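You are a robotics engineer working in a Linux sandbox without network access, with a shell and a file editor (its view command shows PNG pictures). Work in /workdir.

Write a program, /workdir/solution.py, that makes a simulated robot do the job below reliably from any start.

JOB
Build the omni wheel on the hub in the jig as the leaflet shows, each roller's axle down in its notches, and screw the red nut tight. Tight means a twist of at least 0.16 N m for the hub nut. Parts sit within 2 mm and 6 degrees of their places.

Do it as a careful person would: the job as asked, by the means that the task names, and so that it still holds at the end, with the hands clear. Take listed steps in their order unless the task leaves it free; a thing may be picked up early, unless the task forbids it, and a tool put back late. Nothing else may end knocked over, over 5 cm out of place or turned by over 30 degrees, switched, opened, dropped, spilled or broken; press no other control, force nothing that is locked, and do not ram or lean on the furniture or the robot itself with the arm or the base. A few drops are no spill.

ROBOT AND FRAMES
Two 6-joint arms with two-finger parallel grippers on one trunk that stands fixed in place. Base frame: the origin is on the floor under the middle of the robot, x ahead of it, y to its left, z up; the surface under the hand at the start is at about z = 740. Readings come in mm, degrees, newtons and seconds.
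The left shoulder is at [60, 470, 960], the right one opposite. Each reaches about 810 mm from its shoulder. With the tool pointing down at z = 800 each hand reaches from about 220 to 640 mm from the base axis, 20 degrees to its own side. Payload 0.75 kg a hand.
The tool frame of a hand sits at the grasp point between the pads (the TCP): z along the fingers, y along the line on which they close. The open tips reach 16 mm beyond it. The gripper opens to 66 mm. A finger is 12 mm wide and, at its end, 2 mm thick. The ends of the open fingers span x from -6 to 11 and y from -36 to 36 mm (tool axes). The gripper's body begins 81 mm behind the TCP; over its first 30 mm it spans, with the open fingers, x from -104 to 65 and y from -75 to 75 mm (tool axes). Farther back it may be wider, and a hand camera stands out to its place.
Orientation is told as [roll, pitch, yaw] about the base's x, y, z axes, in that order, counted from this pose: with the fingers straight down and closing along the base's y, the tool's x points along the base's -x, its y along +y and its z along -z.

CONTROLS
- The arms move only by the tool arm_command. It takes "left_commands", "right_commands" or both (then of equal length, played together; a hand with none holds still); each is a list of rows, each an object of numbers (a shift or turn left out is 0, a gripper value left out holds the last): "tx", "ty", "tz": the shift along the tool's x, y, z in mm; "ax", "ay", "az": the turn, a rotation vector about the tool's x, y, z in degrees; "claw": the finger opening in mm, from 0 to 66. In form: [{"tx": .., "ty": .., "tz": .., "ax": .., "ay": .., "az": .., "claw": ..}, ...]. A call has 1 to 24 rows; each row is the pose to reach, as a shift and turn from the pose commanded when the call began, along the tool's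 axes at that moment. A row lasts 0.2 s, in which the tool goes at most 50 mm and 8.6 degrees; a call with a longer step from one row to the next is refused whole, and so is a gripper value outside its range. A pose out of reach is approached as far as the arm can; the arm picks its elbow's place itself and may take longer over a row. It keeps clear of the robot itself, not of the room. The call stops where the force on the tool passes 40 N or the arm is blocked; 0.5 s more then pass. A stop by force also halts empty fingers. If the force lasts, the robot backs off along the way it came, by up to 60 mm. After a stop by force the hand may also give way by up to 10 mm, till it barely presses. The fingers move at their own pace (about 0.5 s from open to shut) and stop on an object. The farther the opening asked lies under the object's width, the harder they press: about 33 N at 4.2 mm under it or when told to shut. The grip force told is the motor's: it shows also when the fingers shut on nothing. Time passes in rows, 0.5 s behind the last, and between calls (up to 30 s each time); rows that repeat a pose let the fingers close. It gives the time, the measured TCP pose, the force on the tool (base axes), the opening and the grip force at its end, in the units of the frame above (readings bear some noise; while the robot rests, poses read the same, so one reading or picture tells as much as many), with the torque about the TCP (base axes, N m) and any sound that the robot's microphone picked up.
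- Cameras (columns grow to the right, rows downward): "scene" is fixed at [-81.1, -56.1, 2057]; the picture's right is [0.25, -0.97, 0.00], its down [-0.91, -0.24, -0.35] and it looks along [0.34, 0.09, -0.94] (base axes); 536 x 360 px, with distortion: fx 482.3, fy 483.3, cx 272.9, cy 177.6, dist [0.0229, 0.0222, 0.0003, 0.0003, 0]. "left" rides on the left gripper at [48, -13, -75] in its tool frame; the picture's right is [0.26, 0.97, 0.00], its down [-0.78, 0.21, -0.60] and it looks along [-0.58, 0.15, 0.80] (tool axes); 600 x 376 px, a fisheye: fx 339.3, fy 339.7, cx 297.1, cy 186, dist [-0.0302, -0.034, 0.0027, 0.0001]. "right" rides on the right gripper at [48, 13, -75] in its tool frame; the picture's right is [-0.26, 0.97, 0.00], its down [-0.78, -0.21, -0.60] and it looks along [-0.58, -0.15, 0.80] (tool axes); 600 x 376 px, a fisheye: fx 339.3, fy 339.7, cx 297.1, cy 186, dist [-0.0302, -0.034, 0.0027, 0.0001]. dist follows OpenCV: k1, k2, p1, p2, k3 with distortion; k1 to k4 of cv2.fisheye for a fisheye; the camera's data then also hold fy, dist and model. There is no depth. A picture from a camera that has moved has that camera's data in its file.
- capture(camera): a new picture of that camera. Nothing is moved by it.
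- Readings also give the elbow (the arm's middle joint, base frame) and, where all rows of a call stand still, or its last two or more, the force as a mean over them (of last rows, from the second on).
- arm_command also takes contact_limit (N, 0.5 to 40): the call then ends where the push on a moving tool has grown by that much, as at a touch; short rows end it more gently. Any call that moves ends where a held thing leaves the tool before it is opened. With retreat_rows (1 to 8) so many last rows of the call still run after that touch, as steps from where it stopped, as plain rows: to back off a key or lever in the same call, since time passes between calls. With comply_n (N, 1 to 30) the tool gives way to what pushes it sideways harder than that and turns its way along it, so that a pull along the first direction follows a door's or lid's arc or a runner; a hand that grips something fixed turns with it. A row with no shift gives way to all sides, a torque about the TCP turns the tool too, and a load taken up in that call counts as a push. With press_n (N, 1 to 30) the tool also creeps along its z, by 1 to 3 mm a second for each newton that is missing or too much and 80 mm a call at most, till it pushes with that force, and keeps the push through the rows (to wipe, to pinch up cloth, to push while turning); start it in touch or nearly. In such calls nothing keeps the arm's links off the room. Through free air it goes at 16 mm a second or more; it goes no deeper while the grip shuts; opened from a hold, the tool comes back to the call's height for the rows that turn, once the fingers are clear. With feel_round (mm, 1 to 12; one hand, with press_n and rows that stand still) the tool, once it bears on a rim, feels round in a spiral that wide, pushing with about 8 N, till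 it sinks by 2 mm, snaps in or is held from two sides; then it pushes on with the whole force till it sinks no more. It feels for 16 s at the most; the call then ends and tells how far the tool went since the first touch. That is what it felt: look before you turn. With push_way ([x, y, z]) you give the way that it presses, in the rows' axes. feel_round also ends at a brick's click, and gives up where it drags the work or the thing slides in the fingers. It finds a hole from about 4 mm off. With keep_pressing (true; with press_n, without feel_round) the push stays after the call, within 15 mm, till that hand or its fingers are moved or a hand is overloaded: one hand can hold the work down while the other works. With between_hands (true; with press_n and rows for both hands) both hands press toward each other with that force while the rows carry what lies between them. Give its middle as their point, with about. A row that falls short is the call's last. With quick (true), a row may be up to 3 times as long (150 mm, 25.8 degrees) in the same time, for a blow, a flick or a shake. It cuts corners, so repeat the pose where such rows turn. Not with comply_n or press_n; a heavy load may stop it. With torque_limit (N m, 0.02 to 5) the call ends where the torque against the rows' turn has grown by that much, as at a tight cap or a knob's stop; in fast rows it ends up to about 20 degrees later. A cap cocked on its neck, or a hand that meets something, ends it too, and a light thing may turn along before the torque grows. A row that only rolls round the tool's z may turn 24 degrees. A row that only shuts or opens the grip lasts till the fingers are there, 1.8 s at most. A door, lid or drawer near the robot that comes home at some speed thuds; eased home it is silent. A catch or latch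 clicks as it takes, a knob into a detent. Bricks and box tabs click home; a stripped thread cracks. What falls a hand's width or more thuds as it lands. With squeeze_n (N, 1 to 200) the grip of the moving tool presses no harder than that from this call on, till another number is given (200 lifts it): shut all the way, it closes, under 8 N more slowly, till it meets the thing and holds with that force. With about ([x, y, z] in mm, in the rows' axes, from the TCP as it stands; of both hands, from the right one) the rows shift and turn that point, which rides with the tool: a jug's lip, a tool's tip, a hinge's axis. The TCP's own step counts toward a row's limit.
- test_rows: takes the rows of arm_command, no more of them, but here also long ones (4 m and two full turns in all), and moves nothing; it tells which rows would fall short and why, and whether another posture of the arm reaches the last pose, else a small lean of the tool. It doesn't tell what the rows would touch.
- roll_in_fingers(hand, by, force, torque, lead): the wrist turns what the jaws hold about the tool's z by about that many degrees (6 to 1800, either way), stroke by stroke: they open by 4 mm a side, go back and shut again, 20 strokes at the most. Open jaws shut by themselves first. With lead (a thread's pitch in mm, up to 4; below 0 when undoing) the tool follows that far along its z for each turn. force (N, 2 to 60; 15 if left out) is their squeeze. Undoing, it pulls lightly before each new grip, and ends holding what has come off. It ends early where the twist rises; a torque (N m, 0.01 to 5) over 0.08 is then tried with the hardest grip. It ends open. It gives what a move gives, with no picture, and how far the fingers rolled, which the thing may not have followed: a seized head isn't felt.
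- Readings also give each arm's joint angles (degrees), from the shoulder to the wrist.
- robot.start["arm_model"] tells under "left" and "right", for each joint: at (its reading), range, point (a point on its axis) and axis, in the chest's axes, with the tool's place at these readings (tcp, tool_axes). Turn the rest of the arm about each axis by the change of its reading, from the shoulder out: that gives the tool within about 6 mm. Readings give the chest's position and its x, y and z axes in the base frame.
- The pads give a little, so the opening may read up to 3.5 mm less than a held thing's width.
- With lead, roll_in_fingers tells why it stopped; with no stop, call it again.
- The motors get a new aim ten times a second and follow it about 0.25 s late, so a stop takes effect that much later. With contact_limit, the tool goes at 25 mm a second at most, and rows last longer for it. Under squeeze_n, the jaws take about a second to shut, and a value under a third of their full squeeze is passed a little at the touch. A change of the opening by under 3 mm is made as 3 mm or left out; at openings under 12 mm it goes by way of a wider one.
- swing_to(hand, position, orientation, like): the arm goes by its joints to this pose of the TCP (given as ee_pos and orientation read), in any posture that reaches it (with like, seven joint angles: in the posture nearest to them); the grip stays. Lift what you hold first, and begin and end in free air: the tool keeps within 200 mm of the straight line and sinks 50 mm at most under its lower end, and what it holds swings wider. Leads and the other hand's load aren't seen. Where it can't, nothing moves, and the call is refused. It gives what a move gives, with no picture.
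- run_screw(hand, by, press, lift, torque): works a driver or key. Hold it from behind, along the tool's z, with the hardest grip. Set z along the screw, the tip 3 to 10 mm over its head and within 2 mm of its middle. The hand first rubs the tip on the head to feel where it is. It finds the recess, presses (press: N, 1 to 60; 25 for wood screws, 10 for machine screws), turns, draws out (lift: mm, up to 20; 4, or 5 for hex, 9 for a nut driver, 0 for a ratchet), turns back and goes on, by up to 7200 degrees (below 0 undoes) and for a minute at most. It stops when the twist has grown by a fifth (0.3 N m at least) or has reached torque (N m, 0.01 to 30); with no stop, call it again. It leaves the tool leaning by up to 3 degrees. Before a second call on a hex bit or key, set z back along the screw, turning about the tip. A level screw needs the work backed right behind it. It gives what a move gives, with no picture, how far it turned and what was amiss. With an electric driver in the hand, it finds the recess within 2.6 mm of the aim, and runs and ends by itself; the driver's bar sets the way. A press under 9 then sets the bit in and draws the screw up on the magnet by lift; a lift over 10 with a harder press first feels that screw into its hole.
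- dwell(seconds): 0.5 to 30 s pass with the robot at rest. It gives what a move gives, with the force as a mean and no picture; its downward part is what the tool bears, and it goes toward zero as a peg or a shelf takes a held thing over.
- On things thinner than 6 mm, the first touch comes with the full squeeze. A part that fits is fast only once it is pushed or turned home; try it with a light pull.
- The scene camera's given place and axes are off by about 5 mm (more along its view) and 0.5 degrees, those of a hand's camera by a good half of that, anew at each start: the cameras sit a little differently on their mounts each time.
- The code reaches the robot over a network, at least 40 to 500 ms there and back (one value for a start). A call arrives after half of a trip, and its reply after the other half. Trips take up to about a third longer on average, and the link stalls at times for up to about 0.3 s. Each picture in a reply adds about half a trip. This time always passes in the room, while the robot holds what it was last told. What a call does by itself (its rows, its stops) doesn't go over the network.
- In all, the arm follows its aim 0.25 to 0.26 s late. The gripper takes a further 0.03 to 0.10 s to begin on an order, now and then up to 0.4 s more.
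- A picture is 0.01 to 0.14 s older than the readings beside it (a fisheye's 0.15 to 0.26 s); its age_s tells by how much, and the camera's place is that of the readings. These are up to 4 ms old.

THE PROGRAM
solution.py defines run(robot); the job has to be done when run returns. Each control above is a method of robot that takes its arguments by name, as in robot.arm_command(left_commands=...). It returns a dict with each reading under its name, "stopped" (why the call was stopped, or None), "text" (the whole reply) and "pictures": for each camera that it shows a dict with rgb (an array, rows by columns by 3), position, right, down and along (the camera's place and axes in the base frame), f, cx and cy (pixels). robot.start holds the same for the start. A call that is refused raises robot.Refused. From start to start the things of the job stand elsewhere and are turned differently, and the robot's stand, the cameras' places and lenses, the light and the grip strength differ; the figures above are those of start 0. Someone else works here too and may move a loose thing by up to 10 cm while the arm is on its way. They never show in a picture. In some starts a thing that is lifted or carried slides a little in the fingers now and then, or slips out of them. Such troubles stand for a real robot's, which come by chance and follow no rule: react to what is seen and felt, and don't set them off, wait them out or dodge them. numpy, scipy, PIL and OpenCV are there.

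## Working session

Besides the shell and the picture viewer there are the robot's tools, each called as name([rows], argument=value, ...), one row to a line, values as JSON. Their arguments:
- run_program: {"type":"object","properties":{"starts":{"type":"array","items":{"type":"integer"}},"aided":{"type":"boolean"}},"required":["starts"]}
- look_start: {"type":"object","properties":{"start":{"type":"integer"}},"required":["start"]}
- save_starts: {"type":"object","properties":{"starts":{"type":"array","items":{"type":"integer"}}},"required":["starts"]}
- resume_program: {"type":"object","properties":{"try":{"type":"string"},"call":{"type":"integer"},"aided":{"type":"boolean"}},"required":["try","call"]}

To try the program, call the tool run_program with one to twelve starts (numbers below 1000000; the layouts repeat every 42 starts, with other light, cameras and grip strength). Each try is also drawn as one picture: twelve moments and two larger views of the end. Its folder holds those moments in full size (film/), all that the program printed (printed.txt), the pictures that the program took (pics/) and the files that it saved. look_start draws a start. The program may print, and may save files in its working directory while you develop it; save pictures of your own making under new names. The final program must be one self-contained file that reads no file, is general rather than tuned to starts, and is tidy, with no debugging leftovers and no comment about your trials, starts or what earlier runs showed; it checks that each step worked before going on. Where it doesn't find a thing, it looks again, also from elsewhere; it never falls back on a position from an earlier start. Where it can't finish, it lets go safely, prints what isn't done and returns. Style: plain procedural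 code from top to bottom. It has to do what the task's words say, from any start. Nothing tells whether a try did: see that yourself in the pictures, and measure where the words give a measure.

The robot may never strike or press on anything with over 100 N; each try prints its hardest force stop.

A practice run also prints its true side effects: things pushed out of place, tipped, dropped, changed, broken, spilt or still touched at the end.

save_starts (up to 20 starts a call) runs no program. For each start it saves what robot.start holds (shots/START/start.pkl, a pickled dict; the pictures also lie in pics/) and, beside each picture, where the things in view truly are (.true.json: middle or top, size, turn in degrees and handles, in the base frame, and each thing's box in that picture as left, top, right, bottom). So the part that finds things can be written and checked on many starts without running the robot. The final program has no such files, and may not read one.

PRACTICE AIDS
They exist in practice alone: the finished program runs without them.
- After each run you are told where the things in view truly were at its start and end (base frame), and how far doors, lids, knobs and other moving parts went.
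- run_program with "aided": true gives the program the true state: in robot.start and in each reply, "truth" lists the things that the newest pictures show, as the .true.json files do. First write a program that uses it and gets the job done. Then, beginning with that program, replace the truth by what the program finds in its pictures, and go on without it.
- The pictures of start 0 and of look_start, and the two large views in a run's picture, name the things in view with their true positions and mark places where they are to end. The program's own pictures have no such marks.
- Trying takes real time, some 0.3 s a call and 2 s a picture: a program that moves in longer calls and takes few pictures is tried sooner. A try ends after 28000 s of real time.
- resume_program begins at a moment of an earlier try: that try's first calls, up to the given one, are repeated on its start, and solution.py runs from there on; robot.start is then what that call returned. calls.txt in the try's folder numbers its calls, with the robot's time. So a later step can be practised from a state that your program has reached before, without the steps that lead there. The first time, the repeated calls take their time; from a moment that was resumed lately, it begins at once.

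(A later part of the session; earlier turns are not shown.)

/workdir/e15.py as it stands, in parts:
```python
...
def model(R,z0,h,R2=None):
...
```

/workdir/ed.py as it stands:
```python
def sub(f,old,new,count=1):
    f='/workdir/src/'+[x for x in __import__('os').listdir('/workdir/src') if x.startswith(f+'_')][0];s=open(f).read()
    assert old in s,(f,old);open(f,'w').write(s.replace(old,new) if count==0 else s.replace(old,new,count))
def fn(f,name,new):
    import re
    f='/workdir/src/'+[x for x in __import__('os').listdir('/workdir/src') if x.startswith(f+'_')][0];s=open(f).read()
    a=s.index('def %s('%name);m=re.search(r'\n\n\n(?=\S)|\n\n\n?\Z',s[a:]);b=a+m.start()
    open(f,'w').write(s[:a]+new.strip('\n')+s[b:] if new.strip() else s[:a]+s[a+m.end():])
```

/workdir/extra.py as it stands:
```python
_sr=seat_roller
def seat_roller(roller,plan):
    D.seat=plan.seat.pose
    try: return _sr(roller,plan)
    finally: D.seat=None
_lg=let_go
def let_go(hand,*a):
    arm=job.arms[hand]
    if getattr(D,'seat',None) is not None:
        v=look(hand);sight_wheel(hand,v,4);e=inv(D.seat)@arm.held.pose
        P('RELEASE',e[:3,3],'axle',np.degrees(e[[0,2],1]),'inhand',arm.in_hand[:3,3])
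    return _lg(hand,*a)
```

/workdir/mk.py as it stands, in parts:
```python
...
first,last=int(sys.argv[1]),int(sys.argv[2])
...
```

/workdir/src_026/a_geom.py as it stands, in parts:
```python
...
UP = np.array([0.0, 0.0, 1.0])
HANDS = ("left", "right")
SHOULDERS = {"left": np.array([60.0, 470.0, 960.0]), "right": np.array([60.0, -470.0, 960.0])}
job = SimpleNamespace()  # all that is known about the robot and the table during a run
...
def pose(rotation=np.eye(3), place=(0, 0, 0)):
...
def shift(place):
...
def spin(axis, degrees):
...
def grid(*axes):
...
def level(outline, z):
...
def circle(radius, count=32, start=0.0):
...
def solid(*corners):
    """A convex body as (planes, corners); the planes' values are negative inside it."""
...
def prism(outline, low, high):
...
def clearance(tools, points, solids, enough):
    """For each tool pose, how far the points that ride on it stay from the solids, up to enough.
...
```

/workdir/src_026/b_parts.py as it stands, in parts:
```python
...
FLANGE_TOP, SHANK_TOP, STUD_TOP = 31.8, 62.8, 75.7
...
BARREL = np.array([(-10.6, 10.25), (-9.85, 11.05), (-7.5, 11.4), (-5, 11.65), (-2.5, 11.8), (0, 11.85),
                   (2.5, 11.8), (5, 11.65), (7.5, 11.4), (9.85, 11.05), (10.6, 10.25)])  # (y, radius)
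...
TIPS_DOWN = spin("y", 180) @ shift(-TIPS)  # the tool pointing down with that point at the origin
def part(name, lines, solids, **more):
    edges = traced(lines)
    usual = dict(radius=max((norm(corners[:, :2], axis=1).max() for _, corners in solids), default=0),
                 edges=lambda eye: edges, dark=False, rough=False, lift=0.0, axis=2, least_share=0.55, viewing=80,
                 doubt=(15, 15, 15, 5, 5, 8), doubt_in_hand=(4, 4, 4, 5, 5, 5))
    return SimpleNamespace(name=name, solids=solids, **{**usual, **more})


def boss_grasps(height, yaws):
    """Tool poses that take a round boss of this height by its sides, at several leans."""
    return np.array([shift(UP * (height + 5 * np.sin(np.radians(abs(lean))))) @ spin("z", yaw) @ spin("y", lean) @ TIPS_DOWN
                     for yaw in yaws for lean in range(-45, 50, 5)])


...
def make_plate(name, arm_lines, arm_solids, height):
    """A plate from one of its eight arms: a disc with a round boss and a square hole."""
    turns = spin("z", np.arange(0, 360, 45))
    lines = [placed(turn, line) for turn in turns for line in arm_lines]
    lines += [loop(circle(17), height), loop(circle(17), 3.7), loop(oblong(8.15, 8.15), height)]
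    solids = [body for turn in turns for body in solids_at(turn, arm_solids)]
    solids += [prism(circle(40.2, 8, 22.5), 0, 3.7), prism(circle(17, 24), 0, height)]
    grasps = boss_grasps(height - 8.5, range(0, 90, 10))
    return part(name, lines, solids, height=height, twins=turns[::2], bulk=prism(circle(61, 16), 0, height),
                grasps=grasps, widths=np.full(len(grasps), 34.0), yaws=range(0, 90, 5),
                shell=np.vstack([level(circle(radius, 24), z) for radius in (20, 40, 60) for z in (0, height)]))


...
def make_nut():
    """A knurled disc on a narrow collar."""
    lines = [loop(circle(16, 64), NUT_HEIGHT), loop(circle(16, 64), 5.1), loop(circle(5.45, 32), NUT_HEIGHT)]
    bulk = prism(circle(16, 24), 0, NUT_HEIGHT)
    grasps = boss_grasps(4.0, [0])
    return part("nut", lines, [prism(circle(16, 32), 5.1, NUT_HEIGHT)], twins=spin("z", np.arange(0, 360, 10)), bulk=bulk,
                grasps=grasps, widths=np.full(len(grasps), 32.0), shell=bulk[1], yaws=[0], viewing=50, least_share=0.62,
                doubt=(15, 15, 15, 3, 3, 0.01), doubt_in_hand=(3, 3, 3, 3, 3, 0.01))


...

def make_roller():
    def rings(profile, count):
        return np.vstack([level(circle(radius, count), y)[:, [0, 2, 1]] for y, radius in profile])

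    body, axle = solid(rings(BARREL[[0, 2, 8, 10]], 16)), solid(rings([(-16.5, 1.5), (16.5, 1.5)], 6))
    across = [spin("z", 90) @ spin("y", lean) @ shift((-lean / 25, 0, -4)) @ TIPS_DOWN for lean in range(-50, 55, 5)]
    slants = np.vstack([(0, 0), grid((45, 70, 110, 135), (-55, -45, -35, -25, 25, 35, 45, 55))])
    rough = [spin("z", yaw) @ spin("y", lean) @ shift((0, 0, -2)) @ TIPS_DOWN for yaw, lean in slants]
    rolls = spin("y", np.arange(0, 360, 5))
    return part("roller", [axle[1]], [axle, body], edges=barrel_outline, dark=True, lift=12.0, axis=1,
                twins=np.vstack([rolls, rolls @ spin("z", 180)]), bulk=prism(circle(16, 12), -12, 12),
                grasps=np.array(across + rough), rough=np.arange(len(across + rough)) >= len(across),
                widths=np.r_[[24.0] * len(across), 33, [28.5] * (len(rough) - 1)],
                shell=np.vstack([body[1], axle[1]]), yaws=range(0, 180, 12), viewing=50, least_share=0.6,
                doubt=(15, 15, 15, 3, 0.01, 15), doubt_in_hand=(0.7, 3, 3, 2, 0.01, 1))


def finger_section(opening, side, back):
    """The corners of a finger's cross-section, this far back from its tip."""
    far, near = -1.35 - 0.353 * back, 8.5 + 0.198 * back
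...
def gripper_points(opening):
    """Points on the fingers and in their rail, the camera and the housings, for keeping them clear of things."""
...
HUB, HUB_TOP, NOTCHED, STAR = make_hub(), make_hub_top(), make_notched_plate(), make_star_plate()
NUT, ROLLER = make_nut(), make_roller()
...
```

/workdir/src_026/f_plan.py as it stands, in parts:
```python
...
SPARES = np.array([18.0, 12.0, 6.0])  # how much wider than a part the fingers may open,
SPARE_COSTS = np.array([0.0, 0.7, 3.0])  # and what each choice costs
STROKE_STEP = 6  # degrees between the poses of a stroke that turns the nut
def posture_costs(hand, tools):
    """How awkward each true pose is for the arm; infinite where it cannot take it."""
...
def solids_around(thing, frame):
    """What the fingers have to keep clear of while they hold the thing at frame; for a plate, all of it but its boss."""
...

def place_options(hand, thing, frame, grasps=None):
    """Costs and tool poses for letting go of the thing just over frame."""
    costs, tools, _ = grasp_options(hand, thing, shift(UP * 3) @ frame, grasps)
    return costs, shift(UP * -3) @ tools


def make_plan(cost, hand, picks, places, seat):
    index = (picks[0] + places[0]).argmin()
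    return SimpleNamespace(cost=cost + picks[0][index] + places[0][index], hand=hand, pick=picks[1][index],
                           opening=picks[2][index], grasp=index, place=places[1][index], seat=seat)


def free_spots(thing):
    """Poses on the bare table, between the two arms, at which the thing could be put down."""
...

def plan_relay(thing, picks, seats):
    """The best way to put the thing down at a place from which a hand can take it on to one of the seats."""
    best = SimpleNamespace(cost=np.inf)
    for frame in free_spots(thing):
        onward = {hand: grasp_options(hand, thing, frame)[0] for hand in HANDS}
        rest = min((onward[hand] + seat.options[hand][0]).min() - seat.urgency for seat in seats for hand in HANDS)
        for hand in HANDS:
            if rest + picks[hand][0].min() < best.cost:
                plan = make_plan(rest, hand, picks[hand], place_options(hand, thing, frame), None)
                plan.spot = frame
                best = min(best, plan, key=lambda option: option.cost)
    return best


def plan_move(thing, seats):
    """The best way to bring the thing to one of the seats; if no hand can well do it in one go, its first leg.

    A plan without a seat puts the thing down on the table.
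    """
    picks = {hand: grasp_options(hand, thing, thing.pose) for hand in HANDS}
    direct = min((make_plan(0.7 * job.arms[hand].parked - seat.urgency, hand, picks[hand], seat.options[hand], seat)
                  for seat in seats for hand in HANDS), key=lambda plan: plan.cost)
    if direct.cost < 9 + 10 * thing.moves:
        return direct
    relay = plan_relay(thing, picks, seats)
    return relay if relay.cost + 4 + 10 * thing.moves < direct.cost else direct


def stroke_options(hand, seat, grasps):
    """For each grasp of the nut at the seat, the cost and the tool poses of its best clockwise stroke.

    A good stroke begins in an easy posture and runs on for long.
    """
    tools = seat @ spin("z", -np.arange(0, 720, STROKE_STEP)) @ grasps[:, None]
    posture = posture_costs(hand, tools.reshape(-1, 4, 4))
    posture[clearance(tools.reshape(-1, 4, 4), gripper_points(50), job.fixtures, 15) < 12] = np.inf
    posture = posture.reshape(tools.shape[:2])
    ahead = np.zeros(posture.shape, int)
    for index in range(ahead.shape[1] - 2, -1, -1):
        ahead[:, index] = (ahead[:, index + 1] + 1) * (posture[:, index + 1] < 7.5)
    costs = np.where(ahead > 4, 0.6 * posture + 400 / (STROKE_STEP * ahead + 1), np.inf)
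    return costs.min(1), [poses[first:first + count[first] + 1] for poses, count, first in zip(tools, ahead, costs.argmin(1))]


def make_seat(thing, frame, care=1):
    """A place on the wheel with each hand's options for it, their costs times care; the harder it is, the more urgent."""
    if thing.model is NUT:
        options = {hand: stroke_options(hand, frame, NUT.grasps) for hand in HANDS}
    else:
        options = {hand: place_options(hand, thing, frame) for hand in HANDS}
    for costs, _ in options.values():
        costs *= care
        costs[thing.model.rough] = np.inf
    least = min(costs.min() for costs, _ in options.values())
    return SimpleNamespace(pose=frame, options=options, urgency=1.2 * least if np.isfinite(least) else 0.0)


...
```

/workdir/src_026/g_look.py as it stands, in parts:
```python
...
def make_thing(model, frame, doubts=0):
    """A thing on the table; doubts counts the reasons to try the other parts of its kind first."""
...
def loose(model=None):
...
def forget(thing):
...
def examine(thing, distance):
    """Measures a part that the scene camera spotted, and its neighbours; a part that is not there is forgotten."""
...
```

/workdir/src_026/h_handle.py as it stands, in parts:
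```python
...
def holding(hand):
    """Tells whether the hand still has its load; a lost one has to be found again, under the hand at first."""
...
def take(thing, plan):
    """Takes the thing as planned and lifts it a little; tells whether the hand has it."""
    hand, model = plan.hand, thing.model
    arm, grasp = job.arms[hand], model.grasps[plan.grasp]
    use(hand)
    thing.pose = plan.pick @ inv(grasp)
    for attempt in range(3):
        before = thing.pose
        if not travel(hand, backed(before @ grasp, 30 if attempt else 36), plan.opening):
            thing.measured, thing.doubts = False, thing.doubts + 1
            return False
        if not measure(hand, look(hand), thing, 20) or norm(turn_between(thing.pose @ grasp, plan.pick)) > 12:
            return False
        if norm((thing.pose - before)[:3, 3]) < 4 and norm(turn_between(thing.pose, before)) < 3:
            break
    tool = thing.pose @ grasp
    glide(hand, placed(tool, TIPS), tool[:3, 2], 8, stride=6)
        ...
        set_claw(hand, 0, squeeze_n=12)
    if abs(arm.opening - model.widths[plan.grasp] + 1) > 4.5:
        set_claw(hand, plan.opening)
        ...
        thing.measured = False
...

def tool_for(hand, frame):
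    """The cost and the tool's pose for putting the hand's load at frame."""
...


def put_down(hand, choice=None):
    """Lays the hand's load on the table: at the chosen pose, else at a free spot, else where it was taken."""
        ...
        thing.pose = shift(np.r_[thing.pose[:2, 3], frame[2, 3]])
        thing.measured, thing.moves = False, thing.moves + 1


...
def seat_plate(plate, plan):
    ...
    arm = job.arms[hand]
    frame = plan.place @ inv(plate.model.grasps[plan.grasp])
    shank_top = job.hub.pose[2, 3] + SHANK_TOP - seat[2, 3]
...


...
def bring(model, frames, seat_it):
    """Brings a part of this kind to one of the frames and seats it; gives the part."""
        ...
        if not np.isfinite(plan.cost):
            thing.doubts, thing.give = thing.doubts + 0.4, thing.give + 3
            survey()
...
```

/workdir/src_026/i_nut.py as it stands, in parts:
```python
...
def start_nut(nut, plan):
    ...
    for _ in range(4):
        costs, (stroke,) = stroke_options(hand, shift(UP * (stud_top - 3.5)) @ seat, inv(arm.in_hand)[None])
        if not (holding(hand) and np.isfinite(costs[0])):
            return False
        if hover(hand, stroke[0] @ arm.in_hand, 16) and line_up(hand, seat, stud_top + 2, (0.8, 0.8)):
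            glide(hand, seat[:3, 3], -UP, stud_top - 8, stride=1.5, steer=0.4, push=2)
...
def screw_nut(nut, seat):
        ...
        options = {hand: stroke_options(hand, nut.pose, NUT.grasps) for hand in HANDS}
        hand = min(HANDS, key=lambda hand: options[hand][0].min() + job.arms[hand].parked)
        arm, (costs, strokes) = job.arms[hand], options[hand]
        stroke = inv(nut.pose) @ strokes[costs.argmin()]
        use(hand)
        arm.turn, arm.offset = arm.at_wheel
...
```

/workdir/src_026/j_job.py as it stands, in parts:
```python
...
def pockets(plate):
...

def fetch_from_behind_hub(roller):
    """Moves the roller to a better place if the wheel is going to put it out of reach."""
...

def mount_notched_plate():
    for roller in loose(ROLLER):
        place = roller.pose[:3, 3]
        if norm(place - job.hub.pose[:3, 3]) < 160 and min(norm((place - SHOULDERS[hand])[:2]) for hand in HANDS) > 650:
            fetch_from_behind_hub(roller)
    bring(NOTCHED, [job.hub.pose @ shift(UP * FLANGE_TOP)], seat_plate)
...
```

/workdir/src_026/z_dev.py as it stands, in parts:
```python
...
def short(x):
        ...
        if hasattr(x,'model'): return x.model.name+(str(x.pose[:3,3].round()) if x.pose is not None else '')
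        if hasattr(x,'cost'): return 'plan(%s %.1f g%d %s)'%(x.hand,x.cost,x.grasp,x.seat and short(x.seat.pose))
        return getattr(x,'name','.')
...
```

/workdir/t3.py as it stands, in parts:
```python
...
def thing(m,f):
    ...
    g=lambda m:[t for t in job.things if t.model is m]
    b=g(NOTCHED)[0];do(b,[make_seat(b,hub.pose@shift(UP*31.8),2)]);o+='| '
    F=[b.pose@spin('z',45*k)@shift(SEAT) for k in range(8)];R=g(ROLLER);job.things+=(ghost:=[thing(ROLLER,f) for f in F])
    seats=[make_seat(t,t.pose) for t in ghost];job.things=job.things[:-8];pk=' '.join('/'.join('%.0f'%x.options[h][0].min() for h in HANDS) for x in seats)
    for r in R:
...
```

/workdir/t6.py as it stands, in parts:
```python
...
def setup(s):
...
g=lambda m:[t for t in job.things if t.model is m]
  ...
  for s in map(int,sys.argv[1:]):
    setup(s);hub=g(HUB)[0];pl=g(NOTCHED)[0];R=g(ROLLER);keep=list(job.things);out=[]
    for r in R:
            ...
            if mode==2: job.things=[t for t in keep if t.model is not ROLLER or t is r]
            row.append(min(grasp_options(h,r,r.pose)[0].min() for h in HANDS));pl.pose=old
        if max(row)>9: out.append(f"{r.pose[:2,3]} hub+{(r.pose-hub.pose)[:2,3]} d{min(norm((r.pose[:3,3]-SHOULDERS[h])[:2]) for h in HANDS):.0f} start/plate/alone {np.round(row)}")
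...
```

```bash
cd /workdir && cat > /tmp/p.py <<'EOF'
exec(open('ed.py').read())
sub('b','dark=False, rough=False, lift','dark=False, rough_grasps=[], lift')
fn('b','boss_grasps','''
def make_grasps(poses, width):
    """Tool poses in a part's own axes, each with the part's width between the fingers."""
    return np.array([(tool, width) for tool in poses], [("pose", float, (4, 4)), ("width", float)])


def boss_grasps(height, yaws, width):
    """Grasps that take a round boss of this height by its sides, at several leans."""
    return make_grasps([shift(UP * (height + 5 * np.sin(np.radians(abs(lean))))) @ spin("z", yaw) @ spin("y", lean) @ TIPS_DOWN
                        for yaw in yaws for lean in range(-45, 50, 5)], width)
''')
sub('b','''    grasps = boss_grasps(height - 8.5, range(0, 90, 10))
''','')
sub('b','grasps=grasps, widths=np.full(len(grasps), 34.0), yaws','grasps=boss_grasps(height - 8.5, range(0, 90, 10), 34), yaws')
sub('b','''    grasps = boss_grasps(4.0, [0])
''','')
sub('b','grasps=grasps, widths=np.full(len(grasps), 32.0), shell','grasps=boss_grasps(4.0, [0], 32), shell')
fn('b','make_roller','''
def make_roller():
    """A barrel on a thin axle. It is seated when held across the barrel; the rough grasps only serve to shift it."""
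    def rings(profile, count):
        return np.vstack([level(circle(radius, count), y)[:, [0, 2, 1]] for y, radius in profile])

    def rough(slants, width):
        return make_grasps([spin("z", yaw) @ spin("y", lean) @ shift((0, 0, -2)) @ TIPS_DOWN for yaw, lean in slants], width)

    body, axle = solid(rings(BARREL[[0, 2, 8, 10]], 16)), solid(rings([(-16.5, 1.5), (16.5, 1.5)], 6))
    across = [spin("z", 90) @ spin("y", lean) @ shift((-lean / 25, 0, -4)) @ TIPS_DOWN for lean in range(-50, 55, 5)]
    slants = grid((25, 40, 55, 72, 108, 125, 140, 155), np.outer((1, -1), range(20, 60, 5)).ravel())
    rolls = spin("y", np.arange(0, 360, 5))
    return part("roller", [axle[1]], [axle, body], edges=barrel_outline, dark=True, lift=12.0, axis=1,
                twins=np.vstack([rolls, rolls @ spin("z", 180)]), bulk=prism(circle(16, 12), -12, 12),
                grasps=make_grasps(across, 24), rough_grasps=[rough([(0, 0)], 33), rough(slants, 28.5)],
                shell=np.vstack([body[1], axle[1]]), yaws=range(0, 180, 12), viewing=50, least_share=0.6,
                doubt=(15, 15, 15, 3, 0.01, 15), doubt_in_hand=(0.7, 3, 3, 2, 0.01, 1))
''')
fn('f','grasp_options','''
def grasp_options(hand, thing, frame, grasps):
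    """For each grasp of the thing at frame: its cost, the best of the equivalent tool poses, and how wide to open."""
    solids = solids_around(thing, frame)
    tools = frame @ thing.model.twins @ grasps["pose"][:, None]
    posture = posture_costs(hand, tools.reshape(-1, 4, 4)).reshape(tools.shape[:2])
    gaps = np.zeros(posture.shape + (len(SPARES),))
    for width in np.unique(grasps["width"]):
        which = (posture < posture.min(1, keepdims=True) + 12) & (grasps["width"] == width)[:, None]
        gaps[which] = clearance(tools[which], gripper_points(width), solids, 4)[:, None]
        which &= gaps[..., 0] > 0.3
        for index, spare in enumerate(SPARES):
            gaps[which, index] = clearance(tools[which], gripper_points(width + spare), solids, 4).clip(None, gaps[which, index])
    costs = posture[..., None] + np.where(gaps > 0.3, 0.4 * (4 - gaps) ** 2, np.inf) + SPARE_COSTS
    twin, spare = np.divmod(costs.reshape(len(grasps), -1).argmin(1), len(SPARES))
    each = np.arange(len(grasps))
    return SimpleNamespace(grasps=grasps, costs=costs[each, twin, spare], tools=tools[each, twin],
                           openings=grasps["width"] + SPARES[spare])
''')
fn('f','place_options','''
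def place_options(hand, thing, frame, grasps):
    """The options for letting go of the thing just over frame."""
    options = grasp_options(hand, thing, shift(UP * 3) @ frame, grasps)
    options.tools = shift(UP * -3) @ options.tools
    return options


def easiest_picks(hand, thing):
    """The options for taking the thing by the easiest of all its grasps, the rough ones too."""
    grasps = np.concatenate([thing.model.grasps, *thing.model.rough_grasps])
    costs = grasp_options(hand, thing, thing.pose, grasps).costs + 2 * (np.arange(len(grasps)) >= len(thing.model.grasps))
    return grasp_options(hand, thing, thing.pose, grasps[np.argsort(costs)[:np.clip((costs < costs.min() + 4).sum(), 1, 24)]])
''')
fn('f','make_plan','''
def make_plan(cost, hand, picks, places, seat):
    index = (picks.costs + places.costs).argmin()
    return SimpleNamespace(cost=cost + picks.costs[index] + places.costs[index], hand=hand, seat=seat,
                           grasp=picks.grasps["pose"][index], width=picks.grasps["width"][index],
                           opening=picks.openings[index], pick=picks.tools[index], place=places.tools[index])
''')
fn('f','plan_relay','''
def plan_relay(thing, seats):
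    """The best way to put the thing down at a place from which a hand can take it on to one of the seats."""
    best, picks = SimpleNamespace(cost=np.inf), {hand: easiest_picks(hand, thing) for hand in HANDS}
    for frame in free_spots(thing):
        onward = {hand: grasp_options(hand, thing, frame, thing.model.grasps).costs for hand in HANDS}
        rest = min((onward[hand] + seat.options[hand].costs).min() - seat.urgency for seat in seats for hand in HANDS)
        for hand in HANDS:
            if rest + picks[hand].costs.min() < best.cost:
                plan = make_plan(rest, hand, picks[hand], place_options(hand, thing, frame, picks[hand].grasps), None)
                plan.spot = frame
                best = min(best, plan, key=lambda option: option.cost)
    return best
''')
sub('f','picks = {hand: grasp_options(hand, thing, thing.pose) for hand in HANDS}','picks = {hand: grasp_options(hand, thing, thing.pose, thing.model.grasps) for hand in HANDS}')
sub('f','relay = plan_relay(thing, picks, seats)','relay = plan_relay(thing, seats)')
fn('f','stroke_options','''
def stroke_options(hand, seat, grasps):
    """For each grasp of the nut at the seat, the cost and the tool poses of its best clockwise stroke.

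    A good stroke begins in an easy posture and runs on for long.
    """
    tools = seat @ spin("z", -np.arange(0, 720, STROKE_STEP)) @ grasps["pose"][:, None]
    posture = posture_costs(hand, tools.reshape(-1, 4, 4))
    posture[clearance(tools.reshape(-1, 4, 4), gripper_points(50), job.fixtures, 15) < 12] = np.inf
    posture = posture.reshape(tools.shape[:2])
    ahead = np.zeros(posture.shape, int)
    for index in range(ahead.shape[1] - 2, -1, -1):
        ahead[:, index] = (ahead[:, index + 1] + 1) * (posture[:, index + 1] < 7.5)
    costs = np.where(ahead > 4, 0.6 * posture + 400 / (STROKE_STEP * ahead + 1), np.inf)
    strokes = [poses[first:first + count[first] + 1] for poses, count, first in zip(tools, ahead, costs.argmin(1))]
    return SimpleNamespace(costs=costs.min(1), tools=strokes)
''')
fn('f','make_seat','''
def make_seat(thing, frame, care=1):
    """A place on the wheel with each hand's options for it, their costs times care; the harder it is, the more urgent."""
    if thing.model is NUT:
        options = {hand: stroke_options(hand, frame, NUT.grasps) for hand in HANDS}
    else:
        options = {hand: place_options(hand, thing, frame, thing.model.grasps) for hand in HANDS}
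    for option in options.values():
        option.costs *= care
    least = min(option.costs.min() for option in options.values())
    return SimpleNamespace(pose=frame, options=options, urgency=1.2 * least if np.isfinite(least) else 0.0)
''')
sub('h','''    hand, model = plan.hand, thing.model
    arm, grasp = job.arms[hand], model.grasps[plan.grasp]
''','''    hand, grasp = plan.hand, plan.grasp
    arm = job.arms[hand]
''')
sub('h','model.widths[plan.grasp]','plan.width')
sub('h','inv(plate.model.grasps[plan.grasp])','inv(plan.grasp)')
fn('h','tool_for','''
def present_grasp(hand):
    arm = job.arms[hand]
    return make_grasps([inv(arm.in_hand)], arm.opening + 1)


def tool_for(hand, frame):
    """The cost and the tool's pose for putting the hand's load at frame."""
    options = place_options(hand, job.arms[hand].held, frame, present_grasp(hand))
    return options.costs[0], options.tools[0]
''')
sub('i','''        costs, (stroke,) = stroke_options(hand, shift(UP * (stud_top - 3.5)) @ seat, inv(arm.in_hand)[None])
        if not (holding(hand) and np.isfinite(costs[0])):
            return False
''','''        options = stroke_options(hand, shift(UP * (stud_top - 3.5)) @ seat, present_grasp(hand))
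        if not (holding(hand) and np.isfinite(options.costs[0])):
            return False
        stroke = options.tools[0]
''')
sub('i','''options[hand][0].min() + job.arms[hand].parked)
        arm, (costs, strokes) = job.arms[hand], options[hand]
        stroke = inv(nut.pose) @ strokes[costs.argmin()]
''','''options[hand].costs.min() + job.arms[hand].parked)
        arm, stroke = job.arms[hand], inv(nut.pose) @ options[hand].tools[options[hand].costs.argmin()]
''')
fn('j','fetch_from_behind_hub','''
def pick_cost(roller):
    return min(easiest_picks(hand, roller).costs.min() for hand in HANDS)


def behind_hub(roller):
    place = roller.pose[:3, 3]
    return norm(place - job.hub.pose[:3, 3]) < 170 and min(norm((place - SHOULDERS[hand])[:2]) for hand in HANDS) > 645


def fetch_from_behind_hub():
    """Moves the rollers that the wheel is going to put out of reach to better places, the easiest first."""
    wheel = make_thing(NOTCHED, job.hub.pose @ shift(UP * FLANGE_TOP))
    wheel.measured = wheel.fitted = True
    for attempt in range(10):
        far = [roller for roller in loose(ROLLER) if behind_hub(roller) and (roller.measured or examine(roller, ROLLER.viewing))]
        now = [pick_cost(roller) for roller in far]
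        job.things.append(wheel)
        hindered = [(cost, roller) for cost, roller in zip(now, far) if pick_cost(roller) > min(cost + 3, 13)]
        cost, roller = min(hindered, key=lambda entry: entry[0], default=(None, None))
        seats = [make_seat(roller, frame) for frame in pockets(wheel)] if roller else []
        forget(wheel)
        if not roller:
            return
        plan = plan_relay(roller, seats)
        if not np.isfinite(plan.cost):
            roller.give += 1.5
        elif take(roller, plan):
            put_down(plan.hand, plan.spot)
''')
fn('j','mount_notched_plate','''
def mount_notched_plate():
    fetch_from_behind_hub()
    bring(NOTCHED, [job.hub.pose @ shift(UP * FLANGE_TOP)], seat_plate)
''')
sub('z',"'plan(%s %.1f g%d %s)'%(x.hand,x.cost,x.grasp,x.seat and short(x.seat.pose))","('plan(%s %.1f w%d %s)'%(x.hand,x.cost,x.width,x.seat and short(x.seat.pose)) if hasattr(x,'hand') else 'noplan')")
EOF
python3 /tmp/p.py && sed -i 's/x.options\[h\]\[0\].min()/x.options[h].costs.min()/' t3.py && sed -i 's/row.append(min(grasp_options(h,r,r.pose)\[0\].min() for h in HANDS))/row.append(pick_cost(r) if behind_hub(r) else 0)/; s/hub=g(HUB)\[0\];pl/job.hub=hub=g(HUB)[0];pl/' t6.py && time (python3 t6.py $(seq 0 15) > /tmp/a & python3 t6.py $(seq 16 31) > /tmp/b; wait); cat /tmp/a /tmp/b | tr '\n' '~' | sed 's/~ *\([0-9]* 8\)/ \1/g' | tr '~' '\n'
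```

```text
0 8 1 8 2 8 3 8 4 8 5 8
6  8
   [601.  35.] hub+[111. -95.] d694 start/plate/alone [ 4. inf inf] 7 8 8 8
9  8
   [636.  30.] hub+[146.  50.] d725 start/plate/alone [inf inf  9.]
   [621.   3.] hub+[131.  23.] d730 start/plate/alone [inf inf inf] 10 8 11 8 12 8
13  8
   [644.  54.] hub+[104. -26.] d717 start/plate/alone [14. inf inf] 14 8 15 8
16  8
   [609.  -4.] hub+[119.  66.] d720 start/plate/alone [10. 12. 11.]
17  8
   [567.  -5.] hub+[77. 15.] d688 start/plate/alone [ 4. inf inf] 18 8 19 8 20 8 21 8
22  8
   [586. -23.] hub+[96. 47.] d690 start/plate/alone [ 5. 11. 11.] 23 8 24 8 25 8
26  8
   [602.  -1.] hub+[112.  19.] d717 start/plate/alone [ 8. inf inf]
27  8
   [662.  76.] hub+[122.  46.] d719 start/plate/alone [ 8. 10. 10.] 28 8
29 7 30 8 31 8
real	0m11.032s
user	0m19.467s
sys	0m0.375s
```

```bash
cd /workdir && cat > e30.py <<'EOF'
from t6 import *
setup(9);job.hub=g(HUB)[0]
R=[r for r in g(ROLLER) if behind_hub(r)]
for give in (0,2,4,6,8):
    for r in R: r.give=give
    print(give,[round(pick_cost(r),1) for r in R])
for r in R:
    keep=job.things;job.things=[t for t in keep if t.model is not ROLLER or t is r];print(r.pose[:2,3],pick_cost(r));job.things=keep
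EOF
python3 e30.py
```

```text
0 [np.float64(inf), np.float64(inf)]
2 [np.float64(17.5), np.float64(inf)]
4 [np.float64(13.6), np.float64(inf)]
6 [np.float64(10.9), np.float64(17.9)]
8 [np.float64(9.4), np.float64(14.5)]
[636.  30.] 8.736983881822672
[621.   3.] 12.80398751257431
```

look_start(start=9)

```text
time_s: 0.0
left_ee_pos: [328.5, 129.9, 1019.4]
left_orientation: [0.7, 0.4, -0.1]
left_force: [0.7, 0.2, 0.2]
left_wrist_torque: [-0.02, -0.01, 0.03]
left_gripper_width: 66.0
left_gripper_force: 0.0
left_joint angles: [51.7, 15.3, 0.0, 77.4, -0.1, 88.1, 51.5]
left_elbow: [145.0, 363.1, 1233.8]
right_ee_pos: [268.4, -104.7, 1068.2]
right_orientation: [-0.7, 0.5, 0.4]
right_force: [-0.9, 0.4, 0.1]
right_wrist_torque: [-0.02, -0.01, 0.0]
right_gripper_width: 66.0
right_gripper_force: 0.0
right_joint angles: [60.3, 12.9, 0.0, 71.6, 0.1, 96.5, 59.9]
right_elbow: [121.9, -361.0, 1239.0]
chest position: [0.0, 0.1, 959.9]
chest axes: [[1.0, 0.0004, 0.0], [-0.0004, 1.0, 0.0], [0.0, 0.0, 1.0]]
pictures: runs/027_start9/pics/000_scene.png, runs/027_start9/pics/000_right.png, runs/027_start9/pics/000_left.png
```

View /workdir/runs/027_start9/pics/000_scene.png

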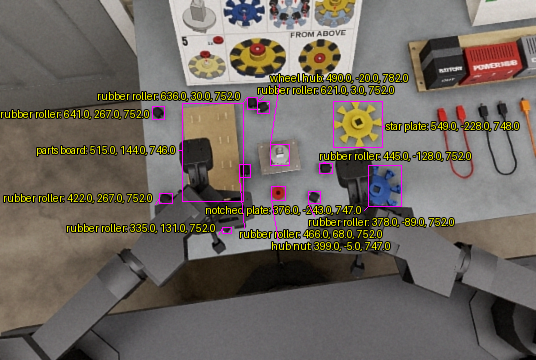

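```bash
cd /workdir && cat > /tmp/p.py <<'EOF'
exec(open('ed.py').read())
fn('j','fetch_from_behind_hub','''
def fetch_from_behind_hub():
    """Moves the rollers that the wheel is going to put out of reach to better places, the easiest first."""
    wheel = make_thing(NOTCHED, job.hub.pose @ shift(UP * FLANGE_TOP))
    wheel.measured = wheel.fitted = True
    for _ in range(12):
        far = [roller for roller in loose(ROLLER) if behind_hub(roller) and (roller.measured or examine(roller, ROLLER.viewing))]
        far = sorted(((pick_cost(roller), roller) for roller in far), key=lambda entry: entry[0])
        job.things.append(wheel)
        hindered = [roller for cost, roller in far if pick_cost(roller) > min(cost + 3, 13)]
        seats = [make_seat(roller, frame) for roller in hindered[:1] for frame in pockets(wheel)]
        forget(wheel)
        if not hindered:
            return
        plan = plan_relay(hindered[0], seats)
        if not np.isfinite(plan.cost):
            for roller in hindered:
                roller.give = min(roller.give + 3, 9)
        elif take(hindered[0], plan):
            put_down(plan.hand, plan.spot)
''')
sub('h','thing.measured, thing.moves = False, thing.moves + 1','thing.measured, thing.moves, thing.give = False, thing.moves + 1, 0.0')
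sub('h','thing.doubts + 0.4, thing.give + 3','thing.doubts + 0.4, min(thing.give + 3, 9)')
EOF
python3 /tmp/p.py && python3 mk.py 0 13 && python3 t3.py 0
```

```text
0 hub 440,30: r8 | l0 l8 r1 l0 l0 l0 l1 l8 | r4 l2    pockets 1/0 5/1 1/5 0/inf 0/10 0/2 0/1 0/0 3s
```

run_program(starts=[9,13,17], aided=true)

```text
start 9: the program ran to its end; ended at 1213 s after 953 calls; force stops 0; side effects: none; picture: runs/028_start9/film.png
truly, at the start (base frame, mm): notched plate middle [376.0, -243.0, 747.0], turned -118.0 degrees; star plate middle [549.0, -228.0, 748.0], turned 18.0 degrees; rubber roller middle [378.0, -89.0, 752.0], turned 143.0 degrees; rubber roller middle [636.0, 30.0, 752.0], turned -84.0 degrees; rubber roller middle [466.0, 68.0, 752.0], turned 88.0 degrees; rubber roller middle [422.0, 267.0, 752.0], turned 147.0 degrees; rubber roller middle [445.0, -128.0, 752.0], turned -3.0 degrees; rubber roller middle [621.0, 3.0, 752.0], turned 24.0 degrees; rubber roller middle [641.0, 267.0, 752.0], turned 129.0 degrees; rubber roller middle [335.0, 131.0, 752.0], turned 56.0 degrees; hub nut middle [399.0, -5.0, 747.0], turned 151.0 degrees; wheel hub middle [490.0, -20.0, 782.0], turned -90.0 degrees; parts board middle [515.0, 144.0, 746.0], turned -91.0 degrees
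truly, at the end (base frame, mm): notched plate middle [490.0, -20.0, 779.0], turned 179.0 degrees; star plate middle [490.0, -20.0, 795.0], turned -1.0 degrees; rubber roller middle [524.0, -56.0, 784.0], turned 134.0 degrees; rubber roller middle [440.0, -19.0, 784.0], turned -1.0 degrees; rubber roller middle [489.0, -70.0, 784.0], turned 89.0 degrees; rubber roller middle [456.0, 16.0, 784.0], turned 134.0 degrees; rubber roller middle [454.0, -55.0, 784.0], turned -136.0 degrees; rubber roller middle [540.0, -20.0, 784.0], turned 179.0 degrees; rubber roller middle [491.0, 30.0, 784.0], turned 89.0 degrees; rubber roller middle [526.0, 15.0, 784.0], turned -136.0 degrees; hub nut middle [490.0, -20.0, 812.0], turned -168.0 degrees; black lead middle [439.0, -570.0, 743.0]; red lead middle [443.0, -465.0, 743.0]
ck 1 call 18 t 43
ck 2 call 134 t 197
ck 3 call 176 t 244
ck 4 call 211 t 278
ck 5 call 250 t 325
ck 6 call 317 t 416
ck 7 call 386 t 468
ck 8 call 426 t 500
ck 9 call 465 t 550
ck 10 call 564 t 675
ck 11 call 620 t 737
ck 12 call 951 t 1205
ck 13 call 953 t 1213

start 13: the program ran to its end; ended at 857 s after 576 calls; force stops 0; side effects: none; picture: runs/028_start13/film.png
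truly, at the start (base frame, mm): notched plate middle [439.0, -192.0, 747.0], turned 169.0 degrees; star plate middle [599.0, -180.0, 748.0], turned 177.0 degrees; rubber roller middle [501.0, 359.0, 752.0], turned 164.0 degrees; rubber roller middle [581.0, -10.0, 752.0], turned -114.0 degrees; rubber roller middle [632.0, 174.0, 752.0], turned -171.0 degrees; rubber roller middle [351.0, 303.0, 752.0], turned 172.0 degrees; rubber roller middle [426.0, 9.0, 752.0], turned 116.0 degrees; rubber roller middle [446.0, 126.0, 752.0], turned 49.0 degrees; rubber roller middle [571.0, 222.0, 761.0], turned 93.0 degrees; rubber roller middle [644.0, 54.0, 752.0], turned 166.0 degrees; hub nut middle [419.0, 365.0, 747.0], turned -169.0 degrees; wheel hub middle [540.0, 80.0, 782.0], turned -90.0 degrees; parts board middle [530.0, 255.0, 746.0], turned -90.0 degrees; red lead middle [493.0, -365.0, 743.0]
truly, at the end (base frame, mm): notched plate middle [540.0, 80.0, 779.0], turned 179.0 degrees; star plate middle [599.0, -180.0, 748.0], turned 177.0 degrees; rubber roller middle [576.0, 115.0, 784.0], turned 44.0 degrees; rubber roller middle [506.0, 116.0, 784.0], turned -46.0 degrees; rubber roller middle [591.0, 79.0, 784.0], turned 179.0 degrees; rubber roller middle [504.0, 45.0, 784.0], turned -136.0 degrees; rubber roller middle [541.0, 130.0, 784.0], turned 89.0 degrees; rubber roller middle [490.0, 80.0, 784.0], turned -1.0 degrees; rubber roller middle [540.0, 30.0, 784.0], turned 89.0 degrees; rubber roller middle [644.0, 54.0, 752.0], turned 166.0 degrees; hub nut middle [419.0, 365.0, 747.0], turned -169.0 degrees; black lead middle [488.0, -470.0, 743.0]
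ck 1 call 18 t 44
ck 2 call 83 t 176
ck 3 call 220 t 362
ck 4 call 263 t 413
ck 5 call 301 t 451
ck 6 call 336 t 486
ck 7 call 411 t 571
ck 8 call 483 t 650
ck 9 call 520 t 686
Traceback (most recent call last):
  File "solution.py", line 1745, in dev_run
    try: body(Rob(robot))
         ~~~~^^^^^^^^^^^^
  File "solution.py", line 1765, in body
    steps[k]();checkpoint(k+1)
    ~~~~~~~~^^
  File "solution.py", line 1611, in mount_roller
    bring(ROLLER, empty, seat_roller)
    ~~~~~^^^^^^^^^^^^^^^^^^^^^^^^^^^^
  File "solution.py", line 1464, in bring
    raise Trouble("the %s would not go into place" % model.name)
<run_path>.Trouble: the roller would not go into place

start 17: the program ran to its end; ended at 1166 s after 793 calls; force stops 0; side effects: none; picture: runs/028_start17/film.png
truly, at the start (base frame, mm): notched plate middle [385.0, -229.0, 747.0], turned -22.0 degrees; star plate middle [559.0, -179.0, 748.0], turned 54.0 degrees; rubber roller middle [369.0, -59.0, 752.0], turned 14.0 degrees; rubber roller middle [322.0, -94.0, 752.0], turned 3.0 degrees; rubber roller middle [313.0, 147.0, 752.0], turned 111.0 degrees; rubber roller middle [567.0, -5.0, 752.0], turned 157.0 degrees; rubber roller middle [306.0, -14.0, 752.0], turned -94.0 degrees; rubber roller middle [358.0, 12.0, 752.0], turned -100.0 degrees; rubber roller middle [437.0, 57.0, 752.0], turned -157.0 degrees; rubber roller middle [342.0, 199.0, 752.0], turned -11.0 degrees; hub nut middle [312.0, 204.0, 747.0], turned 63.0 degrees; wheel hub middle [490.0, -20.0, 782.0], turned -90.0 degrees; parts board middle [490.0, 183.0, 746.0], turned -101.0 degrees
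truly, at the end (base frame, mm): notched plate middle [490.0, -20.0, 779.0], turned -90.0 degrees; star plate middle [490.0, -20.0, 795.0], turned 91.0 degrees; rubber roller middle [525.0, -55.0, 784.0], turned -45.0 degrees; rubber roller middle [540.0, -20.0, 784.0], turned -180.0 degrees; rubber roller middle [489.0, 30.0, 784.0], turned 90.0 degrees; rubber roller middle [440.0, -19.0, 784.0], turned -180.0 degrees; rubber roller middle [490.0, -70.0, 784.0], turned -90.0 degrees; rubber roller middle [455.0, -55.0, 784.0], turned 45.0 degrees; rubber roller middle [524.0, 16.0, 784.0], turned -134.0 degrees; rubber roller middle [455.0, 16.0, 784.0], turned 136.0 degrees; hub nut middle [490.0, -20.0, 812.0], turned 37.0 degrees; black lead middle [439.0, -570.0, 743.0]; red lead middle [443.0, -465.0, 743.0]; black plug middle [537.0, -594.0, 746.0], turned -90.0 degrees; black plug middle [537.0, -546.0, 746.0], turned -90.0 degrees
ck 1 call 18 t 46
ck 2 call 92 t 164
ck 3 call 161 t 260
ck 4 call 198 t 297
ck 5 call 244 t 351
ck 6 call 282 t 400
ck 7 call 326 t 460
ck 8 call 359 t 498
ck 9 call 392 t 534
ck 10 call 429 t 581
ck 11 call 479 t 641
ck 12 call 791 t 1157
ck 13 call 793 t 1166
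```

```bash
cd /workdir; python3 rep.py '028*'; sed -n '1,60p' runs/028_start13/log.txt | grep -v nudge | cut -c1-170 | tail -42
```

```text
028_start13 |1 18:fetch_from 34:!!the held thing left the tool [] 35:!!swing_to stopped (right hand): the held thing left the tool  35:take-F 37:examine-F |2 100:put_down 139:hover-F 139:seat_roller-F 139:put_down 176:hover-F 176:seat_roller-F 176:put_down |3 |4 |5 |6 362:hover-F 362:seat_roller-F 362:put_down |7 437:hover-F 437:seat_roller-F 437:put_down |8 |9 527:examine-F 531:examine-F 536:examine-F 544:examine-F 548:examine-F 553:examine-F 560:examine-F 564:examine-F 569:examine-F strokes 0
028_start17 |1 18:fetch_from 38:put_down |2 114:put_down |3 |4 |5 |6 |7 |8 |9 |10 |11 |12 |13 strokes 22
028_start9 |1 18:fetch_from 23:take-F 38:put_down 62:put_down 117:plate_is_down-F 117:press_plat |2 |3 |4 |5 268:put_down |6 |7 |8 |9 512:short6.2 514:seat_roller-F 514:put_down |10 |11 |12 |13 strokes 22
  13    32  fit hub #13 316 0.82 d [ 10.6 -11.   -3.3] own [ 11.3 -10.3  -3.3] rot [0.7 2.5 1.2]
  14    35  travel right <[497.8  50.7 844.6] y-116.9 t35.0> err [-0.9 -0.6 -1.7] [-0.5  0.  -0.1] j [49. 67. 38. -3. 42. -6.] True
  15    35  fit hub #15 275 0.74 d [ 0.2 -0.3 -0.1] own [ 0.2 -0.3 -0.1] rot [ 0.1  0.1 -0.3]
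  15    35 -> True
  15    35 survey
  17    44  travel right <[ 164.9 -579.2 1013.1] y138.0 t2.7> err [ 1.1 -0.8  2. ] [-0.2 -0.1  0.3] j [-45. -25. 120.  -0.  85.  -0.] True
  18    44 === checkpoint 1
  18    44 fetch_from_behind_hub
  18    44  examine roller[572.  -8. 752.] 50
  20    52   travel right <[547.6 -31.8 807.7] y-152.2 t30.0> err [-4.7 -1.6 -3.5] [-0.7  0.7  0.2] j [40. 66. 44.  5. 42. 10.] True
  21    52   fit roller #21 60 0.97 d [-3.5  2.3  1. ] own [0.3 4.2 1. ] rot [0.  0.  5.7]
  21    52   fit roller #21 55 0.86 d [-4.5  1.1  1.1] own [4.6 0.8 1.1] rot [2.1 0.  4.4]
  21    52  -> True
  21    52 locate notched plate
  21    52  examine notched plate[ 426. -192.  740.] 80
  22    83   travel right <[ 412.2 -200.   834.3] y-150.0 t5.0> err [1.6 2.2 0.4] [ 0.1 -0.1 -0. ] j [35. 39. 85.  2. 53.  7.] True
  23    83   fit notched plate #23 742 0.93 d [-0.   5.6  2.7] own [5.5 1.  2.7] rot [-0.7  0.3 -1.1]
  23    83  -> True
  23    83 -> notched plate[ 426. -186.  740.]
  23    83 plan_move notched plate[ 426. -186.  740.] [.] -> plan(right 13.5 w34 None)
  23    83 take notched plate[ 426. -186.  740.] plan(right 13.5 w34 None)
  24    88  travel right <[ 431.4 -181.1  797.4] y-141.1 t4.8> err [-0.9 -2.1 -1.1] [-0.3  0.3 -0.2] j [35. 52. 69.  2. 66. -1.] True
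  25    88  fit notched plate #25 584 0.92 d [-0.1  0.6  1. ] own [-0.2  0.5  1. ] rot [-0.1 -0.3  0.1]
  30    93  glide right [ 425.8 -185.8  746.5] [-0.1 -0.1 -1. ] 8 -> 8.0
  32    94  glide right [ 425.8 -185.8  746.5] [-0.1 -0.1 -1. ] 0.3 -> 0.9
  33    97  set_claw right 0 -> None
  34    99   !! arm_command stopped in row 5 (right hand): the held thing left the tool; the commanded pose is now the measured one []
  35   100   !! swing_to stopped (right hand): the held thing left the tool; the commanded pose is now the measured one []
  35   100  move_straight right [ 0.  0. 25.] -> False
  35   100 -> False
  35   100 locate notched plate
  35   100  examine notched plate[ 429. -184.  740.] 80
  36   102   travel right <[ 414.9 -191.7  834.3] y-150.0 t5.0> err [3.9 2.3 5. ] [ 0.6 -0.9  0.3] j [35. 39. 84.  2. 53.  7.] True
  37   102   fit notched plate #37 108 0.17 d [-20.3  25.4 -20.6] own [  3.6  32.3 -20.6] rot [-1.8 -2.8 -0.9]
  37   102  -> False
  37   102  survey
  39   111   travel right <[ 164.9 -579.2 1013.1] y138.0 t2.7> err [ 0.9 -1.2 -0. ] [ 0.4 -0.9  0.3] j [-46. -25. 120.   1.  85.  -2.] True
  40   111  examine notched plate[ 426. -100.  740.] 105
  42   119   travel right <[ 406.  -111.6  858.7] y-150.0 t5.0> err [-0.2 -1.2  2.1] [ 0.4 -0.2  0. ] j [43. 44. 70.  1. 62. 16.] True
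  43   119   fit notched plate #43 784 0.93 d [0.7 7.1 2.7] own [ 7.1 -0.1  2.7] rot [-0.6  0.6 -0.9]
  43   119  -> True
  43   119 -> notched plate[427. -93. 740.]
```

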